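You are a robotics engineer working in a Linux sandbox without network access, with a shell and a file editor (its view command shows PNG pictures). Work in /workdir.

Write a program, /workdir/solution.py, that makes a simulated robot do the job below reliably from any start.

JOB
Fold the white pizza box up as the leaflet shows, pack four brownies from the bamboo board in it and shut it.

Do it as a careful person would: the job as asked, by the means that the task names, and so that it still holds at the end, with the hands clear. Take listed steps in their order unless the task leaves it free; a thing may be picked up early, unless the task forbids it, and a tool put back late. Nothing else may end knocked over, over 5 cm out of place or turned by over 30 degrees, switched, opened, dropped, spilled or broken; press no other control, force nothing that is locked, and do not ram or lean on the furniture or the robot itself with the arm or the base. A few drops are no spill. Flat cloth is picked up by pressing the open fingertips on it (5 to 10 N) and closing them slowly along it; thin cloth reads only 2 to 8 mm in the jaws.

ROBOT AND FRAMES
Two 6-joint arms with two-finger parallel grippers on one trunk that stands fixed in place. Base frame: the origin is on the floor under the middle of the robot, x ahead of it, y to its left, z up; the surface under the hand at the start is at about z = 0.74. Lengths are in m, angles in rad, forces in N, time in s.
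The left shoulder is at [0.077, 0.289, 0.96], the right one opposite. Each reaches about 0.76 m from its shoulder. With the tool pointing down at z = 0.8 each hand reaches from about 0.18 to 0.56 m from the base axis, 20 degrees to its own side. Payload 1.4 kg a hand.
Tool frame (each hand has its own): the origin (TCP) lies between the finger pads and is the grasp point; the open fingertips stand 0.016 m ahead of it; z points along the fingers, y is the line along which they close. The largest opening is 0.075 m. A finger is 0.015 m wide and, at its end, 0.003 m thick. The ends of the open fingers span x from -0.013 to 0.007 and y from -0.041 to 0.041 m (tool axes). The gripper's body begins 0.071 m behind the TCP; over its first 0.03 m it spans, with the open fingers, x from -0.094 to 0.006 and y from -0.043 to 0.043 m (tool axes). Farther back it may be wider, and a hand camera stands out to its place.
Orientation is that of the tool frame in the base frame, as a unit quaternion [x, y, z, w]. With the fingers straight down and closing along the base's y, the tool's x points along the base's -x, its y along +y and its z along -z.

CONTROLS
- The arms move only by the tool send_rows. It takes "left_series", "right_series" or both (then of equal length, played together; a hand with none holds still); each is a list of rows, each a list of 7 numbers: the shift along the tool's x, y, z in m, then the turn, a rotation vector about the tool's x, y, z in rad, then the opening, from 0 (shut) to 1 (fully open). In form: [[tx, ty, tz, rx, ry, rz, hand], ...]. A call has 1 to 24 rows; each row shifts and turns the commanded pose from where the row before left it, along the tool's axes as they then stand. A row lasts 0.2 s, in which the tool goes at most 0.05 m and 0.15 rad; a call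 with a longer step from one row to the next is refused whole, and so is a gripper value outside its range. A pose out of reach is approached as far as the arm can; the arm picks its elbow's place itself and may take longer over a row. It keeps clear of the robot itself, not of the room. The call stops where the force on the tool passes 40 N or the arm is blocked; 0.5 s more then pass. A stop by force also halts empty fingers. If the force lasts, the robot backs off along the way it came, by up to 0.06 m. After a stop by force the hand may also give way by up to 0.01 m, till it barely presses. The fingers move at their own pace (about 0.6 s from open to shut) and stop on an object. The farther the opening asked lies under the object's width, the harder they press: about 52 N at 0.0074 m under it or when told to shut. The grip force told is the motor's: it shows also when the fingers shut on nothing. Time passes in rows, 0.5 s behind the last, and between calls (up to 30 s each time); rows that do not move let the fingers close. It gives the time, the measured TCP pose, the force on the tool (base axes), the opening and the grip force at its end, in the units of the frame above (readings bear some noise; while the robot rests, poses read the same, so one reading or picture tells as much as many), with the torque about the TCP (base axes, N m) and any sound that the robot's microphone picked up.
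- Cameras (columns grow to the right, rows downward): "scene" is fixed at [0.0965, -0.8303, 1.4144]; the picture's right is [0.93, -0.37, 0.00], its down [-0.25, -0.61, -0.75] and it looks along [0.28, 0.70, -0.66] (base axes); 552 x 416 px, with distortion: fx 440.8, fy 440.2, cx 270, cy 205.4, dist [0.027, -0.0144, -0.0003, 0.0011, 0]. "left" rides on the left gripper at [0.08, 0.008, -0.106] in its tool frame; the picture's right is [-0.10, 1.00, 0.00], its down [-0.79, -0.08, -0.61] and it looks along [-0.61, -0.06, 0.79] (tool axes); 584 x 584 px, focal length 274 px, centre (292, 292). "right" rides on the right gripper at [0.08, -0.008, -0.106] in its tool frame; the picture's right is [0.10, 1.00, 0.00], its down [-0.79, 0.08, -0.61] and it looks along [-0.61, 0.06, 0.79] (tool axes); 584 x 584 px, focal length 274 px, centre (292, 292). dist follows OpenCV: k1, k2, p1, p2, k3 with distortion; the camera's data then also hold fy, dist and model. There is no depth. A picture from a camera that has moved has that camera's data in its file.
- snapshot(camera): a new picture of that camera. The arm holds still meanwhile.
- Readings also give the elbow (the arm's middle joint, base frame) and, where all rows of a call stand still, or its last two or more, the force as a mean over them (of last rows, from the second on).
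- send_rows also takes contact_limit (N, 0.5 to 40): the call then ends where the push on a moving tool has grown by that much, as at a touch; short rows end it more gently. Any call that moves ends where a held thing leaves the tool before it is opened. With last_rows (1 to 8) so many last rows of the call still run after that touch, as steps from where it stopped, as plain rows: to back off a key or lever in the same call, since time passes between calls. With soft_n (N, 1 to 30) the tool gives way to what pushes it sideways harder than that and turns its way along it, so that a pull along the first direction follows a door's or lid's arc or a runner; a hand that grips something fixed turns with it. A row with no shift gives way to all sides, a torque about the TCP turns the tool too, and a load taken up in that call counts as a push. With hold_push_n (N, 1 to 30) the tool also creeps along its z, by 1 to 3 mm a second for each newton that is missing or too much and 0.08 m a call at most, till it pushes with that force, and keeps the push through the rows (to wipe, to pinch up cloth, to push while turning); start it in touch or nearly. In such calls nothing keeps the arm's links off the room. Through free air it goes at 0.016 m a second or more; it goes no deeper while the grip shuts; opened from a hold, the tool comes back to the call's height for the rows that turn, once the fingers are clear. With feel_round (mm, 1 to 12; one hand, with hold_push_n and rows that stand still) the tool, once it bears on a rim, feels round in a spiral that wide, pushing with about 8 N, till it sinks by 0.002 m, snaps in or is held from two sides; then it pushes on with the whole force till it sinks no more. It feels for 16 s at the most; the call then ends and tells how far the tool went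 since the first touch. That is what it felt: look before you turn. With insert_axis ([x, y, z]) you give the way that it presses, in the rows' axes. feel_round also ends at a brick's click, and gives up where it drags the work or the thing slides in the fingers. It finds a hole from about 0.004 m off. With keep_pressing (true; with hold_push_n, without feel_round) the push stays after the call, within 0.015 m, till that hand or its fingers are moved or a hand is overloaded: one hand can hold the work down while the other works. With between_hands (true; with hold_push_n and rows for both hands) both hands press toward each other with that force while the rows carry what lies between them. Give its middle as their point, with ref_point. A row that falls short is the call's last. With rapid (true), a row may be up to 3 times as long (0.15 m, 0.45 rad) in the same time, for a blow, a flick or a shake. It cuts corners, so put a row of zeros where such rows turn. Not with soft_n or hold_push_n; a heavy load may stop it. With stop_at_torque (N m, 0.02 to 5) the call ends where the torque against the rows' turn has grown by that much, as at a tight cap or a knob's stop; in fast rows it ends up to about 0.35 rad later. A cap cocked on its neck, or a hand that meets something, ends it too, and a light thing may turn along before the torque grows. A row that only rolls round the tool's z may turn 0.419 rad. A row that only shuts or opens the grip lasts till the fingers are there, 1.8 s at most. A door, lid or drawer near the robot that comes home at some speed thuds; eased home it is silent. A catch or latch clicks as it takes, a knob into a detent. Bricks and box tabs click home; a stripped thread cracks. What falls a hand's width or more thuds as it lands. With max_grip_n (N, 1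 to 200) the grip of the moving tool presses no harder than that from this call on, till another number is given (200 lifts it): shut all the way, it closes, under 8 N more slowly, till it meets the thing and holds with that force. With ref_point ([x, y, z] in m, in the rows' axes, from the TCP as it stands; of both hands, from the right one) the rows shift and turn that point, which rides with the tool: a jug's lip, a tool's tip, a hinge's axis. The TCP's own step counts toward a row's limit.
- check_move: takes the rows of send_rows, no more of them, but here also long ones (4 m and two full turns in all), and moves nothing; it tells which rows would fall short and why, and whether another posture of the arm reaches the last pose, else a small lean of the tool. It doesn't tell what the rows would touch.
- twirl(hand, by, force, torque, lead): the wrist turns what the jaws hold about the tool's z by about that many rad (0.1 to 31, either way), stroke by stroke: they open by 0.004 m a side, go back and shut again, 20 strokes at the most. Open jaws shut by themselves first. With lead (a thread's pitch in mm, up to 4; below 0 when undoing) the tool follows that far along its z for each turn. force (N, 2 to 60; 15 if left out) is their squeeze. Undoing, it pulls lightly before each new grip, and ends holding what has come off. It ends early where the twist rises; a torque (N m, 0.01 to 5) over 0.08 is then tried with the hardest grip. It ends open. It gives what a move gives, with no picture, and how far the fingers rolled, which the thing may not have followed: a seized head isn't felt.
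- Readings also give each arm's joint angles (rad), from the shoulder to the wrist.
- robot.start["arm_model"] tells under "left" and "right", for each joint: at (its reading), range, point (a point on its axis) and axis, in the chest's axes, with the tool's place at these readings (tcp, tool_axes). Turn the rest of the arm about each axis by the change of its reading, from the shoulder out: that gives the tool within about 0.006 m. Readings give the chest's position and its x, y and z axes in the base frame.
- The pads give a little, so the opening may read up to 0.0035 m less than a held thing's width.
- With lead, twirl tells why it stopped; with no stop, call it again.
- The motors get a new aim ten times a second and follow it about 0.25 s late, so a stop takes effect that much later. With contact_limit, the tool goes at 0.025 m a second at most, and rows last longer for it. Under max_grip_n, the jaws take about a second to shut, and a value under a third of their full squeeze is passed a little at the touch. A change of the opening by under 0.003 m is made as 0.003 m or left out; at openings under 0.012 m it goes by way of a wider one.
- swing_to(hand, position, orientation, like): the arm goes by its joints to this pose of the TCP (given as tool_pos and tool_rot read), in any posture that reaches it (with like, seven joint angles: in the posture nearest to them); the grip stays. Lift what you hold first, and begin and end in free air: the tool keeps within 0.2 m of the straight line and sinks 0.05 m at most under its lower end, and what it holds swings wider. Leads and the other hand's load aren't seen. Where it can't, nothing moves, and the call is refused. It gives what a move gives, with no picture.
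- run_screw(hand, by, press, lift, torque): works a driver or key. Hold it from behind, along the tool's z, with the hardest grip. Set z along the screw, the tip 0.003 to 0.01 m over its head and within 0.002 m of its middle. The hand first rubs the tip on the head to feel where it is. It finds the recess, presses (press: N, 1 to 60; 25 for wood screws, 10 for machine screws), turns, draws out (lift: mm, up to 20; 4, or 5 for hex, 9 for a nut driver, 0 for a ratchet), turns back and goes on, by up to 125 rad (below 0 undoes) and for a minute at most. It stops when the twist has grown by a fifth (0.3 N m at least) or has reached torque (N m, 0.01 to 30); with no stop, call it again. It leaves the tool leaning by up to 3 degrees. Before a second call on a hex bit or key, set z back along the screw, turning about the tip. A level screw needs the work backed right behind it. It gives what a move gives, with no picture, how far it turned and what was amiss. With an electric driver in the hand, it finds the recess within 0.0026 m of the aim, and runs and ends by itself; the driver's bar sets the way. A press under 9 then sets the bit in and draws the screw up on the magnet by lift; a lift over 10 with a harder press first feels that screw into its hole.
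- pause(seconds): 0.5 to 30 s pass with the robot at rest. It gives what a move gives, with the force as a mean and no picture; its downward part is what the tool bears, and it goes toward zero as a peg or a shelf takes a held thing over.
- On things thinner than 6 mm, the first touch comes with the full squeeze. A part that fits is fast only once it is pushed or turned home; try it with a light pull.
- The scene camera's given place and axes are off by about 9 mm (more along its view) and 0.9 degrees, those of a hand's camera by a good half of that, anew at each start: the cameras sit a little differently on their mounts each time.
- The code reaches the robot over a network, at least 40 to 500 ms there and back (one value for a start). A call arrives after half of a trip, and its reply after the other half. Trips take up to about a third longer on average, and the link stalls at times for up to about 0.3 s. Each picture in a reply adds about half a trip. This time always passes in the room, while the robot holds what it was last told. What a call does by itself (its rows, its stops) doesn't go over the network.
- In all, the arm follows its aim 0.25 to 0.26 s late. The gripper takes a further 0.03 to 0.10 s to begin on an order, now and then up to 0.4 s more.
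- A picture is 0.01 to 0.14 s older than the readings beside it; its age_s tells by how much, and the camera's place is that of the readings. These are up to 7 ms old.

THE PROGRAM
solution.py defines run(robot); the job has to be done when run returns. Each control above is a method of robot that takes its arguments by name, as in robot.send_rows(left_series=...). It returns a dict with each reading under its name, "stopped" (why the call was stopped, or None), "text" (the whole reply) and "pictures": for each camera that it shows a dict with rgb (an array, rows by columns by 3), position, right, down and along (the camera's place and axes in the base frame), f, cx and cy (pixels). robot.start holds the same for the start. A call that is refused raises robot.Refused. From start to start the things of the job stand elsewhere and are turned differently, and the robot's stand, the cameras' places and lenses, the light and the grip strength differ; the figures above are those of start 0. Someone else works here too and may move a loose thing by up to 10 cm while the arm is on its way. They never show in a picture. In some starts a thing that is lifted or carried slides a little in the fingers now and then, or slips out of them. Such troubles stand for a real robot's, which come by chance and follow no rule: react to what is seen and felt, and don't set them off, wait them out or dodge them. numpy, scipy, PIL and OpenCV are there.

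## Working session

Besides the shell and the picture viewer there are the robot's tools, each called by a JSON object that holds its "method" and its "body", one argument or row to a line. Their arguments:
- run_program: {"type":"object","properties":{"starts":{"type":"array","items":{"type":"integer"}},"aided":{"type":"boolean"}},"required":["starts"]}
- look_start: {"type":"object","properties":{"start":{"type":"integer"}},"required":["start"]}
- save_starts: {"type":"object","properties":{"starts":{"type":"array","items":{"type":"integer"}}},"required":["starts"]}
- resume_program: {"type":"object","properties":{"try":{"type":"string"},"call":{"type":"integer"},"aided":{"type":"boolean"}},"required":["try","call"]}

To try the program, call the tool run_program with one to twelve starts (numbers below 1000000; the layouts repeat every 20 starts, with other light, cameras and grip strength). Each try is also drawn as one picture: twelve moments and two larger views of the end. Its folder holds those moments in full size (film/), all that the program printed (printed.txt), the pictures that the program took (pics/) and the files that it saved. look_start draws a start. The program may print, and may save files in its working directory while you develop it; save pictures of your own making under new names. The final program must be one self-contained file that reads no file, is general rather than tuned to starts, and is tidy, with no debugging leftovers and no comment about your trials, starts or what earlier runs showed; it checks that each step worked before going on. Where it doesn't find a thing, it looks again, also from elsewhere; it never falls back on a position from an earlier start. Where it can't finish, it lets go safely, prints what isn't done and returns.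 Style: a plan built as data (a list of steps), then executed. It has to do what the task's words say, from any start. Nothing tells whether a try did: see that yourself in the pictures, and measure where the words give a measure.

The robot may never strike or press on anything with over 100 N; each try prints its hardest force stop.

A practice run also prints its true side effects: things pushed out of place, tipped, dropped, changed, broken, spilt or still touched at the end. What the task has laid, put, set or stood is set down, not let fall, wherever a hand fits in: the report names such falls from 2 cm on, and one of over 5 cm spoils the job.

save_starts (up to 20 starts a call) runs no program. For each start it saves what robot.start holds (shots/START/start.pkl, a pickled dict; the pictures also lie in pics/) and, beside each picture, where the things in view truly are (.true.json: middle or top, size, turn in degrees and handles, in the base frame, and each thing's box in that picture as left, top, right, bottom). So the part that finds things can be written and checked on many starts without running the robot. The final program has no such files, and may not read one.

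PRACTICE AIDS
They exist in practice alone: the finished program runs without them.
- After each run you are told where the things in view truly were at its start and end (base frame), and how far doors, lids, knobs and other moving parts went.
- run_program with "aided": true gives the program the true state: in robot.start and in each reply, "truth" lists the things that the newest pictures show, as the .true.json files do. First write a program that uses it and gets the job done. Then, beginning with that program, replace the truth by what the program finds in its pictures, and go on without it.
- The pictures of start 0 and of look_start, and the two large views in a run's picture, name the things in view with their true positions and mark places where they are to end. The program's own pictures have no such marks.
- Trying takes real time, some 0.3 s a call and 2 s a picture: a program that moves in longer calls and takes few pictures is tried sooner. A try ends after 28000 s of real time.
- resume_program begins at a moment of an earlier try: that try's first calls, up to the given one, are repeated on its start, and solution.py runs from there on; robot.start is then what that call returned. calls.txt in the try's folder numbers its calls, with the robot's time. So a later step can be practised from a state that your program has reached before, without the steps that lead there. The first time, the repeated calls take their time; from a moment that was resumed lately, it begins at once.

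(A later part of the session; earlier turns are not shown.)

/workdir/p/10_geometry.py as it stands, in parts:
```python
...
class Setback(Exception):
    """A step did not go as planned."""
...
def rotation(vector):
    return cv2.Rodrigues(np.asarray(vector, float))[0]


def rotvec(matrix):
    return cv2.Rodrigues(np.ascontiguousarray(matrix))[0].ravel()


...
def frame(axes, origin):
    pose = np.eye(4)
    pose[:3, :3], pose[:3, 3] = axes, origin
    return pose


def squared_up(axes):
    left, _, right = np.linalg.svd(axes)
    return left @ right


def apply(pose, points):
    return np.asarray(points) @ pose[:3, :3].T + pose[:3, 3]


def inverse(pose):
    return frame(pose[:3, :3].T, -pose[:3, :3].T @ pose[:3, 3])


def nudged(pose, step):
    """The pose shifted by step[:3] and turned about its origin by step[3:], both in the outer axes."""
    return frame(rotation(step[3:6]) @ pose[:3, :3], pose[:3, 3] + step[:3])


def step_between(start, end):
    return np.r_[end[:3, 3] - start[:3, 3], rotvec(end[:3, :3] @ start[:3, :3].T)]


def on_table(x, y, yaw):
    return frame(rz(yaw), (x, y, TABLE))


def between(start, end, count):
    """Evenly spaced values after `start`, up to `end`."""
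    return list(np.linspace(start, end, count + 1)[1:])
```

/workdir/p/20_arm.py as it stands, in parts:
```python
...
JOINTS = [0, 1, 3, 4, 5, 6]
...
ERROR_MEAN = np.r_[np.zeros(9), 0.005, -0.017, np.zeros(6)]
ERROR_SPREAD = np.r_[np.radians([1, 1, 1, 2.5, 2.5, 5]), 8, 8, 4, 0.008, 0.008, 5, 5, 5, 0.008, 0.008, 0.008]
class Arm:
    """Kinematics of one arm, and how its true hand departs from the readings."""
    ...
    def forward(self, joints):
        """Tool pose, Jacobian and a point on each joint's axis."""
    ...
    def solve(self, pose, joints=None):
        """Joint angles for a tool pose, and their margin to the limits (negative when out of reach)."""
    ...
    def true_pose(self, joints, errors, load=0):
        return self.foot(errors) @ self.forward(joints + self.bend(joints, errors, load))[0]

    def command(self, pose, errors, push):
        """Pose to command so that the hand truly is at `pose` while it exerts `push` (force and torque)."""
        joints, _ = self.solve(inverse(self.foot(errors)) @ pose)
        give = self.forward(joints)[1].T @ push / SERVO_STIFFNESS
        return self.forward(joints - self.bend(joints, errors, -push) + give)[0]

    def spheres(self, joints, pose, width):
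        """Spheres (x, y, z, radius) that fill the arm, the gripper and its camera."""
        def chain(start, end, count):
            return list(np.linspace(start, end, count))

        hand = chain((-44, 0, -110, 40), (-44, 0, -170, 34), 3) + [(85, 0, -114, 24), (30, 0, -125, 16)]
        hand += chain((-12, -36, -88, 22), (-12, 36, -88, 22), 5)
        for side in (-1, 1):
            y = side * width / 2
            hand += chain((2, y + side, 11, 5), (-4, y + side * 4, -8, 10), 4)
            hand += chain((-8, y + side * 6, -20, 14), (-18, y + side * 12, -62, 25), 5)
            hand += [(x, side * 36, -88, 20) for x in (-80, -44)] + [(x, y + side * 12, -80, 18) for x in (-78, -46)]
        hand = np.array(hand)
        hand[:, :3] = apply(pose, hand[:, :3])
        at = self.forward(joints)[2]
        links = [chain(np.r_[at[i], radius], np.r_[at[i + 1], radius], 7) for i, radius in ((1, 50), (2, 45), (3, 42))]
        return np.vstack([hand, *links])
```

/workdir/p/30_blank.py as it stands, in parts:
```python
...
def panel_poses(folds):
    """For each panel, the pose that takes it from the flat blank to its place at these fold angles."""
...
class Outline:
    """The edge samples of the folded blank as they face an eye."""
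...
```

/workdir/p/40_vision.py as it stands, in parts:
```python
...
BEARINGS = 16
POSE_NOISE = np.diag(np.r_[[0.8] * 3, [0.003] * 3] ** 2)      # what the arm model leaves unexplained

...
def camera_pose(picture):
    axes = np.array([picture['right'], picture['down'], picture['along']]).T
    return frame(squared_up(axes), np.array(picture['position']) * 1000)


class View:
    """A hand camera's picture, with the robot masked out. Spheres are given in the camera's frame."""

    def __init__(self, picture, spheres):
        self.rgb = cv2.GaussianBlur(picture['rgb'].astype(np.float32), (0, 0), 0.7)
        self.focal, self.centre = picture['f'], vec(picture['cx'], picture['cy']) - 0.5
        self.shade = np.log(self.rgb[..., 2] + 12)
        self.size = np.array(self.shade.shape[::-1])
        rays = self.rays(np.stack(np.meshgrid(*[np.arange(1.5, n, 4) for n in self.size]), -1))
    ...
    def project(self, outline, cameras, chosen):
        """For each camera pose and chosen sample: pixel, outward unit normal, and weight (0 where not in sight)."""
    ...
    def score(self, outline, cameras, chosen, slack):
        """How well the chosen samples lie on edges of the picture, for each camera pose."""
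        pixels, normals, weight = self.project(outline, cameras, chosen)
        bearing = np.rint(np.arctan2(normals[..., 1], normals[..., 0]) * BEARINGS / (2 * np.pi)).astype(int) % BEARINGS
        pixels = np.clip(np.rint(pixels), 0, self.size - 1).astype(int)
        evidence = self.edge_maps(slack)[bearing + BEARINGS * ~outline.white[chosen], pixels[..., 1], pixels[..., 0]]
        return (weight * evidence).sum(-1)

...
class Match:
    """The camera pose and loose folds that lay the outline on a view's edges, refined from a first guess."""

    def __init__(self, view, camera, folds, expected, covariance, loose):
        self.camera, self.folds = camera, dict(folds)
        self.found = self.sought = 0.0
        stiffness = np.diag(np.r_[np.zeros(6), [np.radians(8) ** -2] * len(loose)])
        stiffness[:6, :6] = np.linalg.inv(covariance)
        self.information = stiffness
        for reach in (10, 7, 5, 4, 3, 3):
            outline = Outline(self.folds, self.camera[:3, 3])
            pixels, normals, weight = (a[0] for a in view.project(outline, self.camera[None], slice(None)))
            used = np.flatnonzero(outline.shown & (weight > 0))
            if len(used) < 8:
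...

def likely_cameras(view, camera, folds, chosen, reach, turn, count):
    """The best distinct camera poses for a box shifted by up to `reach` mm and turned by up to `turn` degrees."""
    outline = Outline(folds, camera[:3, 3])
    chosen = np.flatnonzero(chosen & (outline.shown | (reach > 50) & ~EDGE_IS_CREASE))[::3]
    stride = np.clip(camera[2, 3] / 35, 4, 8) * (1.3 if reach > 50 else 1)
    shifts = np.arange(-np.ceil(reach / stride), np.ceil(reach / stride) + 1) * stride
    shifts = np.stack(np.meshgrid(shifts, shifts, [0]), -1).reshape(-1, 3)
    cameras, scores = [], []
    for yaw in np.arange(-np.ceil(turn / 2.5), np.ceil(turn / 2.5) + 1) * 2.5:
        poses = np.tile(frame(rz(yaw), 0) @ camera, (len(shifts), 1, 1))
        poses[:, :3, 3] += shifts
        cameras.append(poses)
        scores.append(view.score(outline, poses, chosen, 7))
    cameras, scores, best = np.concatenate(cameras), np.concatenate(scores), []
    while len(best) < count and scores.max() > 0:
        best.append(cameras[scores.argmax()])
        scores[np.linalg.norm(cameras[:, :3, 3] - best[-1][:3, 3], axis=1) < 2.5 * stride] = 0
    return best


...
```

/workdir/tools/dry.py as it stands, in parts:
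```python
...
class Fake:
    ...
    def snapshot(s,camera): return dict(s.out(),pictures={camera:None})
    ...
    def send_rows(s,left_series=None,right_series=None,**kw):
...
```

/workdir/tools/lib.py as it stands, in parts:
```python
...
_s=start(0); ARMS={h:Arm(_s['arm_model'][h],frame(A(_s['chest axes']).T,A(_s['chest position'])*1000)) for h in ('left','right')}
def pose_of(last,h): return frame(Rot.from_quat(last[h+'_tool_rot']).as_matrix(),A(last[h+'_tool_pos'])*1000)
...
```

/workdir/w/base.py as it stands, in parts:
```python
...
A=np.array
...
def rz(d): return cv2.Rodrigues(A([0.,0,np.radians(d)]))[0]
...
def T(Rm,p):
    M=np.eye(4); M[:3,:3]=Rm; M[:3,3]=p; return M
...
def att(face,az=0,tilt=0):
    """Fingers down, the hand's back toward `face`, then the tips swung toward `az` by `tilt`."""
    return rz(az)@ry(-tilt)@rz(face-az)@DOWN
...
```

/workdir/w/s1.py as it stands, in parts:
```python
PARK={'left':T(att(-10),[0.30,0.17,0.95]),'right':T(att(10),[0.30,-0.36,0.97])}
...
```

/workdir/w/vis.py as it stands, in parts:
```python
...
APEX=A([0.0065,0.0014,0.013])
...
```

View /workdir/tmp/a.png

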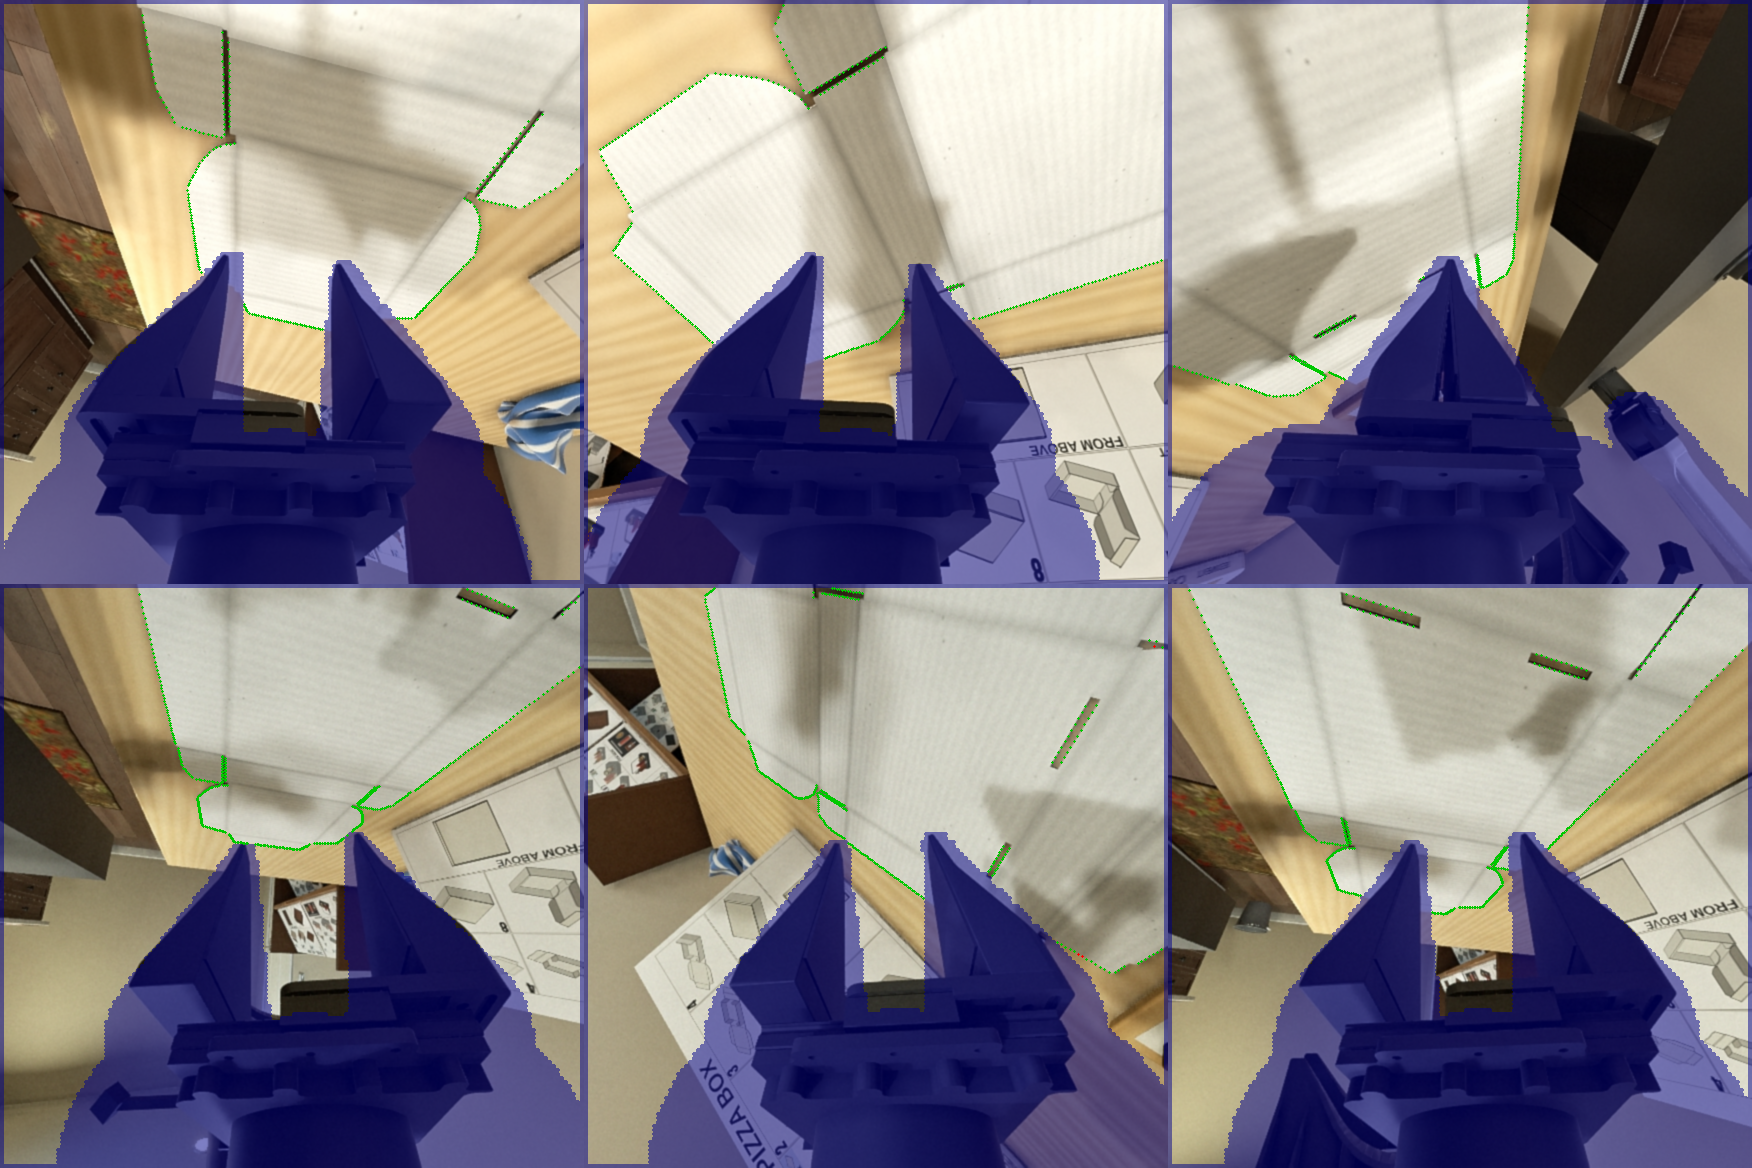

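```bash
cd /workdir; python3 - <<'E'
s=open('p/40_vision.py').read()
s=s[:s.index('def likely_cameras')]
s=s.replace("        self.camera, self.folds = camera, dict(folds)\n","        self.camera, self.folds, self.prior = camera, dict(folds), covariance\n        loose = [name for name in HINGES if folds[name] > 2]\n").replace("covariance, loose):\n        self.camera","covariance):\n        self.camera")
s=s.replace('''class View:''','''def fingertip_pixel(picture, guess):
    """The topmost point of the dark finger near this pixel, or None."""
    left, top = (guess - 36).astype(int)
    patch = cv2.GaussianBlur(picture['rgb'][top:top + 92, left:left + 72, 0].astype(np.float32), (0, 0), 0.6)
    patch = cv2.resize(patch, None, fx=4, fy=4, interpolation=cv2.INTER_CUBIC)
    dark, light = np.percentile(patch, (3, 70))
    finger = cv2.morphologyEx((patch < dark + 0.36 * (light - dark)).astype(np.uint8), cv2.MORPH_OPEN,
                              cv2.getStructuringElement(cv2.MORPH_ELLIPSE, (13, 13)))
    labels = cv2.connectedComponents(finger)[1]
    if not labels[-1].any():
        return None
    rows, columns = np.nonzero(labels == np.bincount(labels[-1][labels[-1] > 0]).argmax())
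    if rows.min() < 2:
        return None
    return vec(columns[rows < rows.min() + 6].mean() + 0.5, rows.min()) / 4 + (left, top)


def mount_shift(picture, mount, width):
    """How far the camera sits from its given mount, judged by where the open fingertips show; None if unclear."""
    tips = np.array([APEX + (0, side * (width / 2 + 1.4), 0) for side in (-1, 1)])
    centre, rays = vec(picture['cx'], picture['cy']), []
    for tip in apply(inverse(mount), tips):
        pixel = fingertip_pixel(picture, picture['f'] * tip[:2] / tip[2] + centre)
        if pixel is None:
            return None
        rays.append(mount[:3, :3] @ np.r_[(pixel - centre) / picture['f'], 1])
    lengths, misfit = np.linalg.lstsq(np.c_[-rays[0], rays[1]], tips[1] - tips[0], rcond=None)[:2]
    shift = (tips - lengths[:, None] * rays).mean(0) - mount[:3, 3]
    return shift if misfit.sum() < 9 and np.abs(shift).max() < 20 else None


class View:''')
s=s.replace("POSE_NOISE =","APEX = vec(6.5, 0, 13)                                        # the fingertips' top as the hand camera sees it\nPOSE_NOISE =")
s+='''def span(name, low, high, stride=4):
    """Alternatives for one fold."""
    return [{name: angle} for angle in np.arange(low, high + 0.1, stride)]


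def pairs(first, second):
    return [{**a, **b} for a in first for b in second]


def camera_grid(camera, reach, turn, stride):
    """Camera poses for a box shifted by up to `reach` mm and turned by up to `turn` degrees."""
    def steps(limit, size):
        return np.arange(-round(limit / size), round(limit / size) + 1) * size

    shifts = np.stack(np.meshgrid(steps(reach, stride), steps(reach, stride), [0]), -1).reshape(-1, 3)
    return [np.array([frame(turned[:3, :3], turned[:3, 3] + shift) for shift in shifts])
            for turned in (frame(rz(yaw), 0) @ camera for yaw in steps(turn, 2.5))]


def best_guesses(view, grid, alternatives, count, wide=False):
    """The best distinct (camera pose, folds) among these."""
    eye = grid[len(grid) // 2][:, :3, 3].mean(0)
    cameras, scores = np.concatenate(grid), []
    for folds in alternatives:
        outline = Outline(folds, eye)
        chosen = np.flatnonzero((outline.shown | wide & ~EDGE_IS_CREASE) & (np.arange(len(EDGE_PANEL)) % 3 == 0))
        scores.append(np.concatenate([view.score(outline, poses, chosen, 7 if wide else 5) for poses in grid]))
    scores, angles, best = np.array(scores), np.array([list(folds.values()) for folds in alternatives]), []
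    while len(best) < count and np.isfinite(scores.max()):
        i, j = np.unravel_index(scores.argmax(), scores.shape)
        best.append((cameras[j], alternatives[i]))
        close = np.linalg.norm(cameras[:, :3, 3] - cameras[j, :3, 3], axis=1) < (25 if wide else 12)
        scores[np.ix_(np.abs(angles - angles[i]).max(1) < 10, close)] = -np.inf
    return best


def best_match(view, camera, covariance, folds, doubts):
    """The best match near a camera pose; each doubt lists alternatives for some folds."""
    spread = np.sqrt(np.diag(covariance))
    grid = camera_grid(camera, min(2.5 * spread[:2].max(), 30), min(2 * np.degrees(spread[5]), 10),
                       np.clip(camera[2, 3] / 40, 4, 7))
    guesses = best_guesses(view, grid, [folds], 2)
    for doubt in doubts:
        guesses = best_guesses(view, grid, [{**guesses[0][1], **option} for option in doubt], 3)
    matches = [Match(view, *guess, camera, covariance) for guess in [(camera, guesses[0][1]), *guesses]]
    return max(matches, key=lambda match: match.merit)


class World:
    """What is believed: the box's place and the arms' errors (one Kalman filter), and the fold angles."""

    PART = {'left': slice(3, 20), 'right': slice(20, 37)}

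    def __init__(self):
        self.state = np.r_[390, -190, 0, ERROR_MEAN, ERROR_MEAN]
        self.covariance = np.diag(np.r_[100, 100, 30, ERROR_SPREAD, ERROR_SPREAD] ** 2)
        self.folds = dict.fromkeys(HINGES, 0.0)

    @property
    def box(self):
        return on_table(*self.state[:3])

    def errors(self, side):
        return self.state[self.PART[side]]

    def set_mount(self, side, shift):
        places = np.r_[self.PART[side]][11:14]
        self.state[places], self.covariance[places, places] = shift, 0.4 ** 2

    def fix_arms(self):
        self.covariance[3:], self.covariance[:, 3:] = 0, 0

    def unsettle(self, shift, turn):
        """Allows for the box having moved by about this much."""
        self.covariance[:3, :3] += np.diag(vec(shift, shift, turn) ** 2)

    def linearise(self, side, camera_at, state):
        """The camera's pose in the box frame in this state, its derivative and its covariance."""
        def camera(values):
            return inverse(on_table(*values[:3])) @ camera_at(values[self.PART[side]])

        pose, slopes = camera(state), np.zeros((6, len(state)))
        for i in np.r_[:3, self.PART[side]]:
            if self.covariance[i, i] > 0:
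                slopes[:, i] = step_between(pose, camera(state + 1e-3 * (np.arange(len(state)) == i))) / 1e-3
        return pose, slopes, slopes @ self.covariance @ slopes.T + POSE_NOISE

    def absorb(self, side, camera_at, match):
        """Kalman update from a matched camera pose."""
        state = self.state
        for _ in range(4):
            pose, slopes, spread = self.linearise(side, camera_at, state)
            gain = self.covariance @ slopes.T @ np.linalg.inv(spread)
            state = self.state + gain @ (step_between(pose, match.camera) + slopes @ (state - self.state))
        information = match.information.copy()
        information[:6, :6] += np.linalg.inv(spread) - np.linalg.inv(match.prior)
        self.covariance = self.covariance - gain @ (spread - np.linalg.inv(information)[:6, :6]) @ gain.T
        self.state, self.folds = state, match.folds

    def observe(self, side, camera_at, view, doubts=()):
        """Takes in a view, searching the whole table if need be. Gives the match, or None."""
        camera, _, spread = self.linearise(side, camera_at, self.state)
        match = best_match(view, camera, spread, self.folds, doubts)
        if not match.good or match.surprise > 40 or self.covariance[0, 0] > 50 ** 2:
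            spread = spread + np.diag(vec(6, 6, 0, 0, 0, 0.03) ** 2)
            others = [best_match(view, guess, spread, self.folds, doubts)
                      for guess, _ in best_guesses(view, camera_grid(camera, 140, 35, 9), [self.folds], 4, True)]
            other = max(others, key=lambda match: match.merit)
            if other.good and other.merit > match.merit + 5:
                match = other
                self.unsettle(100, 30)
        if not match.good:
            return None
        self.absorb(side, camera_at, match)
        return match


'''
open('p/40_vision.py','w').write(s)
s=open('p/20_arm.py').read()
s=s.replace("chain((-12, -36, -88, 22), (-12, 36, -88, 22), 5)","chain((-12, -36, -88, 22), (-12, 36, -88, 22), 5) + chain((-8, -16, -76, 15), (-8, 16, -76, 15), 3)")
open('p/20_arm.py','w').write(s)
E
cat > p/50_rig.py <<'E'
# ---------------------------------------------------------------- moving

TIP = vec(3, 0, 16)                # between the fingertips, in the tool frame
OPEN = 75.0


def pad(side, width, height=0):
    """A point on one finger's gripping face, `height` above its end."""
    return TIP + (0, side * width / 2, -height)


def quaternion_axes(quaternion):
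    *axis, scalar = quaternion
    return rotation(np.array(axis) * 2 * np.arctan2(np.linalg.norm(axis), scalar) / (np.linalg.norm(axis) + 1e-12))


class Hand:
    """One arm: where its hand truly is, and the commands that bring it somewhere."""

    def __init__(self, rig, side, arm):
        self.rig, self.side, self.arm = rig, side, arm
        self.commanded, self.opening = self.read_pose, self.width

    def read(self, name):
        return self.rig.reply[f'{self.side}_{name}']

    @property
    def read_pose(self):
        return frame(quaternion_axes(self.read('tool_rot')), np.array(self.read('tool_pos')) * 1000)

    @property
    def joints(self):
        return self.arm.solve(self.read_pose, np.array(self.read('joint angles'))[JOINTS])[0]

    @property
    def width(self):
        return self.read('width') * 1000

    @property
    def force(self):
        """The force on the hand, in the box frame."""
        return self.rig.world.box[:3, :3].T @ self.read('ft_force')

    @property
    def load(self):
        """Force and torque on the hand in the base frame; a reading within its noise counts as none."""
        load = np.r_[self.read('ft_force'), np.array(self.read('torque')) * 1000]
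        return load * np.clip(np.linalg.norm(load[:3]) / 3 - 1, 0, 1)

    @property
    def errors(self):
        return self.rig.world.errors(self.side)

    @property
    def pose(self):
        """The hand's true pose in the box frame."""
        return inverse(self.rig.world.box) @ self.arm.true_pose(self.joints, self.errors, self.load)

    def where(self, point=TIP):
        return apply(self.pose, point)

    def aim(self, axes, place, point=TIP, push=(0, 0, 0)):
        """The command that puts a point of the tool at a place, where it exerts the force `push`."""
        box = self.rig.world.box
        pose, force = box @ frame(axes, place - axes @ point), box[:3, :3] @ push
        return self.arm.command(pose, self.errors, np.r_[force, np.cross(pose[:3, :3] @ point, force)])

    def rows(self, aims, opening=None, stride=30, turn=7.5):
        """Pose and opening for each row of the straight ways through these aims."""
        rows, start = [], self.commanded
        for aim, width in zip(aims, np.broadcast_to(self.opening if opening is None else opening, len(aims))):
            step = step_between(start, aim)
            count = int(np.ceil(max(np.linalg.norm(step[:3]) / stride, np.degrees(np.linalg.norm(step[3:])) / turn, 1)))
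            rows += [(nudged(start, step * (i + 1) / count), float(width)) for i in range(count)]
            start = aim
        return rows

    def series(self, rows):
        """The rows in the robot's own form; they count as commanded from now on."""
        series = []
        for pose, width in rows:
            step = inverse(self.commanded) @ pose
            series.append([*(step[:3, 3] / 1000).tolist(), *rotvec(step[:3, :3]).tolist(), min(max(width / OPEN, 0), 1)])
            self.commanded, self.opening = pose, width
        return series

    def go(self, *aims, opening=None, stride=30, turn=7.5, **options):
        self.rig.send({self: self.rows(aims, opening, stride, turn)}, **options)

    def grip(self, opening, force=200):
        self.go(self.commanded, opening=opening, max_grip_n=force)

    def shift(self, offset, **options):
        self.go(nudged(self.commanded, np.r_[self.rig.world.box[:3, :3] @ offset, 0, 0, 0]), **options)

    def swing(self, start, aim):
        """Poses along the straight line in joint space."""
        first, (last, margin) = self.arm.solve(start)[0], self.arm.solve(aim)
        if margin < 0:
            raise Setback(f'a pose is out of reach of the {self.side} hand')
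        poses = [start]
        for joints in between(first, last, 100):
            pose = self.arm.forward(joints)[0]
            step = step_between(poses[-1], pose)
            if np.linalg.norm(step[:3]) > 38 or np.linalg.norm(step[3:]) > 0.115:
                poses.append(pose)
        return poses[1:] + [aim]

    def travel(self, *aims, opening=None, **options):
        """Moves through free air."""
        poses = [self.commanded]
        for aim in aims:
            poses += self.swing(poses[-1], aim)
        self.go(*poses[1:], opening=opening, stride=49, turn=8.5, **options)

    def settle(self, axes, place, point=TIP, tolerance=1.2, **options):
        """Goes to a place in free air and works off what the joints' friction leaves over."""
        bias = np.zeros(3)
        for _ in range(3):
            self.go(self.aim(axes, place + bias, point), **options)
            miss = place - self.where(point)
            if np.abs(miss).max() < tolerance:
                break
            bias += np.clip(0.8 * miss, -4, 4)

    def snap(self):
        """A picture, the camera's pose as a function of the arm's errors, and the spheres that fill both arms."""
        picture = self.rig.robot.snapshot(camera=self.side)['pictures'][self.side]
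        joints, load = self.joints, self.load
        mount = inverse(self.read_pose) @ camera_pose(picture)

        def camera_at(errors):
            return self.arm.true_pose(joints, errors, load) @ nudged(frame(np.eye(3), APEX), errors[11:]) @ frame(
                np.eye(3), -APEX) @ mount

        return picture, mount, camera_at, [(hand, hand.joints, hand.load, hand.width) for hand in self.rig.hands]

    def view(self, picture, camera_at, postures):
        spheres = np.vstack([hand.arm.spheres(joints, hand.arm.true_pose(joints, hand.errors, load), width)
                             for hand, joints, load, width in postures])
        spheres[:, :3] = apply(inverse(camera_at(self.errors)), spheres[:, :3])
        return View(picture, spheres)

    def look(self, *doubts, moved=8):
        """Updates the box's place, which may have changed by `moved`, and its folds; tells whether it was seen."""
        picture, _, camera_at, postures = self.snap()
        self.rig.world.unsettle(moved, moved / 4)
        return self.rig.world.observe(self.side, camera_at, self.view(picture, camera_at, postures), doubts)


class Rig:
    """The robot with its two hands, and what it believes about the world."""

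    def __init__(self, robot):
        self.robot, self.reply, self.world = robot, robot.start, World()
        chest = frame(squared_up(np.array(self.reply['chest axes']).T), np.array(self.reply['chest position']) * 1000)
        self.hands = [Hand(self, side, Arm(self.reply['arm_model'][side], chest)) for side in ('left', 'right')]
        self.left, self.right = self.hands
        self.clicks = 0

    @property
    def folds(self):
        return self.world.folds

    def send(self, rows, **options):
        """Plays rows for one hand or both. The way goes on after a held thing has left a hand."""
        while any(rows.values()):
            count = min(max(map(len, rows.values())), 24)
            self.reply = self.robot.send_rows(**options, **{
                f'{hand.side}_series': hand.series((way + [(way or [(hand.commanded, hand.opening)])[-1]] * count)[:count])
                for hand, way in rows.items()})
            text = self.reply['text']
            self.clicks += text.count('click')
            if not self.reply['stopped'] and 'out of reach' not in text:
                rows = {hand: way[count:] for hand, way in rows.items()}
                continue
            wanted = {hand: rows.get(hand) or [(hand.commanded, hand.opening)] for hand in self.hands}
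            for hand in self.hands:
                hand.commanded = hand.read_pose
            if 'left the tool' not in text:
                raise Setback(self.reply['stopped'] or 'a pose was out of reach')
            done = int(re.search(r'row (\d+)', text)[1]) - 1
            rest = {hand: way[min(done, len(way) - 1):] for hand, way in wanted.items()}
            rows = {hand: hand.rows([way[0][0]], way[0][1], 12, 4) + way[1:] for hand, way in rest.items()}

    def place(self, panel, point, out=0, folds={}):
        """Where a point of the flat blank is, `out` off its panel's outer face, with some folds set otherwise."""
        return apply(panel_poses({**self.folds, **folds})[panel], (*point, -out))

    def normal(self, panel, folds={}):
        """The direction in which a panel's inner face looks."""
        return panel_poses({**self.folds, **folds})[panel][:3, 2]


E
cat > tools/pick.py <<'E'
exec(open('/workdir/tools/lib.py').read())
rng=np.random.default_rng(2); B=on_table(388,-190,-3); PARK={'left':frame(att(-10),[300,170,950]),'right':frame(att(10),[300,-360,970])}
for h in ('right','left'):
    arm=ARMS[h]; o='left' if h=='right' else 'right'; ob=ARMS[o].spheres(ARMS[o].solve(PARK[o])[0],PARK[o],75); pool=[]; work=[]
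    M=inverse(pose_of(_s,h))@camera_pose(_s['pictures'][h]); v=View(_s['pictures'][h],A([[0,0,-500,1.]])); v.clear[330:]=0
    def G(q):
        cam=lambda e:arm.true_pose(q,e)@nudged(frame(np.eye(3),APEX),e[11:])@frame(np.eye(3),-APEX)@M
        return [A([step_between(f(ERROR_MEAN),f(ERROR_MEAN+1e-3*np.eye(17)[i]))/1e-3 for i in range(17)]).T for f in (cam,lambda e:arm.true_pose(q,e))]
    while len(pool)<250 or len(work)<100:
        a=(15*rng.integers(-7,8),15*rng.integers(-12,12),10*rng.integers(0,6)); low=len(work)<100
        p=A([10*rng.integers(29,50),10*rng.integers(-48,-8) if h=='right' else 10*rng.integers(-22,-3),760 if low else 10*rng.integers(82,88)]); P=frame(att(*a),p); q,m=arm.solve(P)
        if m<(0.02 if low else 0.15): continue
        if low: work.append(G(q)[1]); continue
        b=arm.spheres(q,P,75)
        if (b[:,2]-b[:,3]).min()<795 or (np.linalg.norm(b[:,None,:3]-ob[:,:3],axis=2)-b[:,None,3]-ob[:,3]).min()<60 or (b[:,0]+b[:,3]).max()>560 or (b[:40,0]-b[:40,3]).min()<215: continue
        n=[]
        for BB in (B,on_table(400,-200,-18),on_table(380,-175,10)):
            C=inverse(BB)@P@M; ol=Outline(World().folds,C[:3,3]); n.append((v.project(ol,C[None],slice(None))[2][0]*ol.shown).sum())
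        if min(n)>150: pool.append((a,p,q,G(q)[0]))
    sp=ERROR_SPREAD.copy(); sp[11:14]=.4; H=np.diag(sp**-2.); Wn=np.linalg.inv(POSE_NOISE); S=np.mean([g.T@np.diag([1,1,2,1e4,1e4,1e4])@g for g in work],0); ch=[]
    for k in range(8):
        c=min(pool,key=lambda c:np.trace(np.linalg.solve(H+c[3].T@Wn@c[3],S))); pool=[x for x in pool if x is not c]; H=H+c[3].T@Wn@c[3]; ch.append(c); print(k,round(np.sqrt(np.trace(np.linalg.solve(H,S))),2),end='; ')
    import itertools
    ch=ch[:7]; q0=arm.solve(PARK[h])[0]; best=min(itertools.permutations(ch),key=lambda o:sum(np.abs(a-b).max() for a,b in zip([q0]+[c[2] for c in o],[c[2] for c in o]+[q0])))
    print('\n',h,[(tuple(map(int,c[0])),tuple(map(int,c[1]))) for c in best])
E
python3 tools/pick.py
```

```text
Still running in the background as job /tmp/bash_jobs.1000/cd0c7f1ae1f2 (pid 9385).
```

```bash
cat /tmp/bash_jobs.1000/cd0c7f1ae1f2/stdout; kill -- -$(cat /tmp/bash_jobs.1000/cd0c7f1ae1f2/pid); cd /workdir; python3 - <<'E'
s=open('tools/pick.py').read()
s=s.replace("while len(pool)<250 or len(work)<100:","t0=time.time(); why=[0]*6\n    while (len(pool)<150 or len(work)<60) and time.time()-t0<80:").replace("low=len(work)<100","low=len(work)<60")
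s=s.replace("if m<(0.02 if low else 0.15): continue","if m<(0.02 if low else 0.15): why[0]+=1; continue").replace("b=arm.spheres(q,P,75)\n","b=arm.spheres(q,P,75); why[1]+=(b[:,2]-b[:,3]).min()<795; why[2]+=(b[:,0]+b[:,3]).max()>560; why[3]+=(b[:40,0]-b[:40,3]).min()<215\n")
s=s.replace("if min(n)>150","why[4]+=1\n        if min(n)>110").replace("    sp=ERROR","    print(len(pool),why)\n    sp=ERROR")
open('tools/pick.py','w').write(s)
E
OMP_NUM_THREADS=1 timeout 300 python3 tools/pick.py
```

```text
0 [7356, np.int64(1707), np.int64(2268), np.int64(20366), 0, 0]Traceback (most recent call last):
  File "/workdir/tools/pick.py", line 25, in <module>
    c=min(pool,key=lambda c:np.trace(np.linalg.solve(H+c[3].T@Wn@c[3],S))); pool=[x for x in pool if x is not c]; H=H+c[3].T@Wn@c[3]; ch.append(c); print(k,round(np.sqrt(np.trace(np.linalg.solve(H,S))),2),end='; ')
ValueError: min() iterable argument is empty
```

```bash
cd /workdir; sed -i 's/b\[:40,/b[:39,/g' tools/pick.py; OMP_NUM_THREADS=1 timeout 300 python3 tools/pick.py
```

```text
150 [100, np.int64(11), np.int64(25), np.int64(34), 154, 0]
0 4.28; 1 2.73; 2 1.91; 3 1.55; 4 1.4; 5 1.31; 6 1.23; 7 1.17; 
 right [((-90, 30, 50), (360, -200, 850)), ((-105, 90, 30), (390, -300, 830)), ((-75, -90, 30), (450, -210, 850)), ((90, 30, 50), (380, -260, 840)), ((75, 45, 50), (480, -390, 840)), ((105, -135, 30), (320, -150, 830)), ((30, 150, 0), (420, -340, 820))]
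150 [969, np.int64(28), np.int64(13), np.int64(42), 150, 0]
0 3.48; 1 2.44; 2 1.85; 3 1.58; 4 1.42; 5 1.32; 6 1.25; 7 1.19; 
 left [((-105, 15, 50), (420, -50, 850)), ((-105, -90, 50), (400, -60, 840)), ((-90, -120, 40), (350, -170, 840)), ((0, -15, 20), (370, -100, 840)), ((30, -15, 50), (380, -140, 840)), ((75, -105, 50), (440, -70, 850)), ((45, -135, 40), (380, -70, 830))]
```

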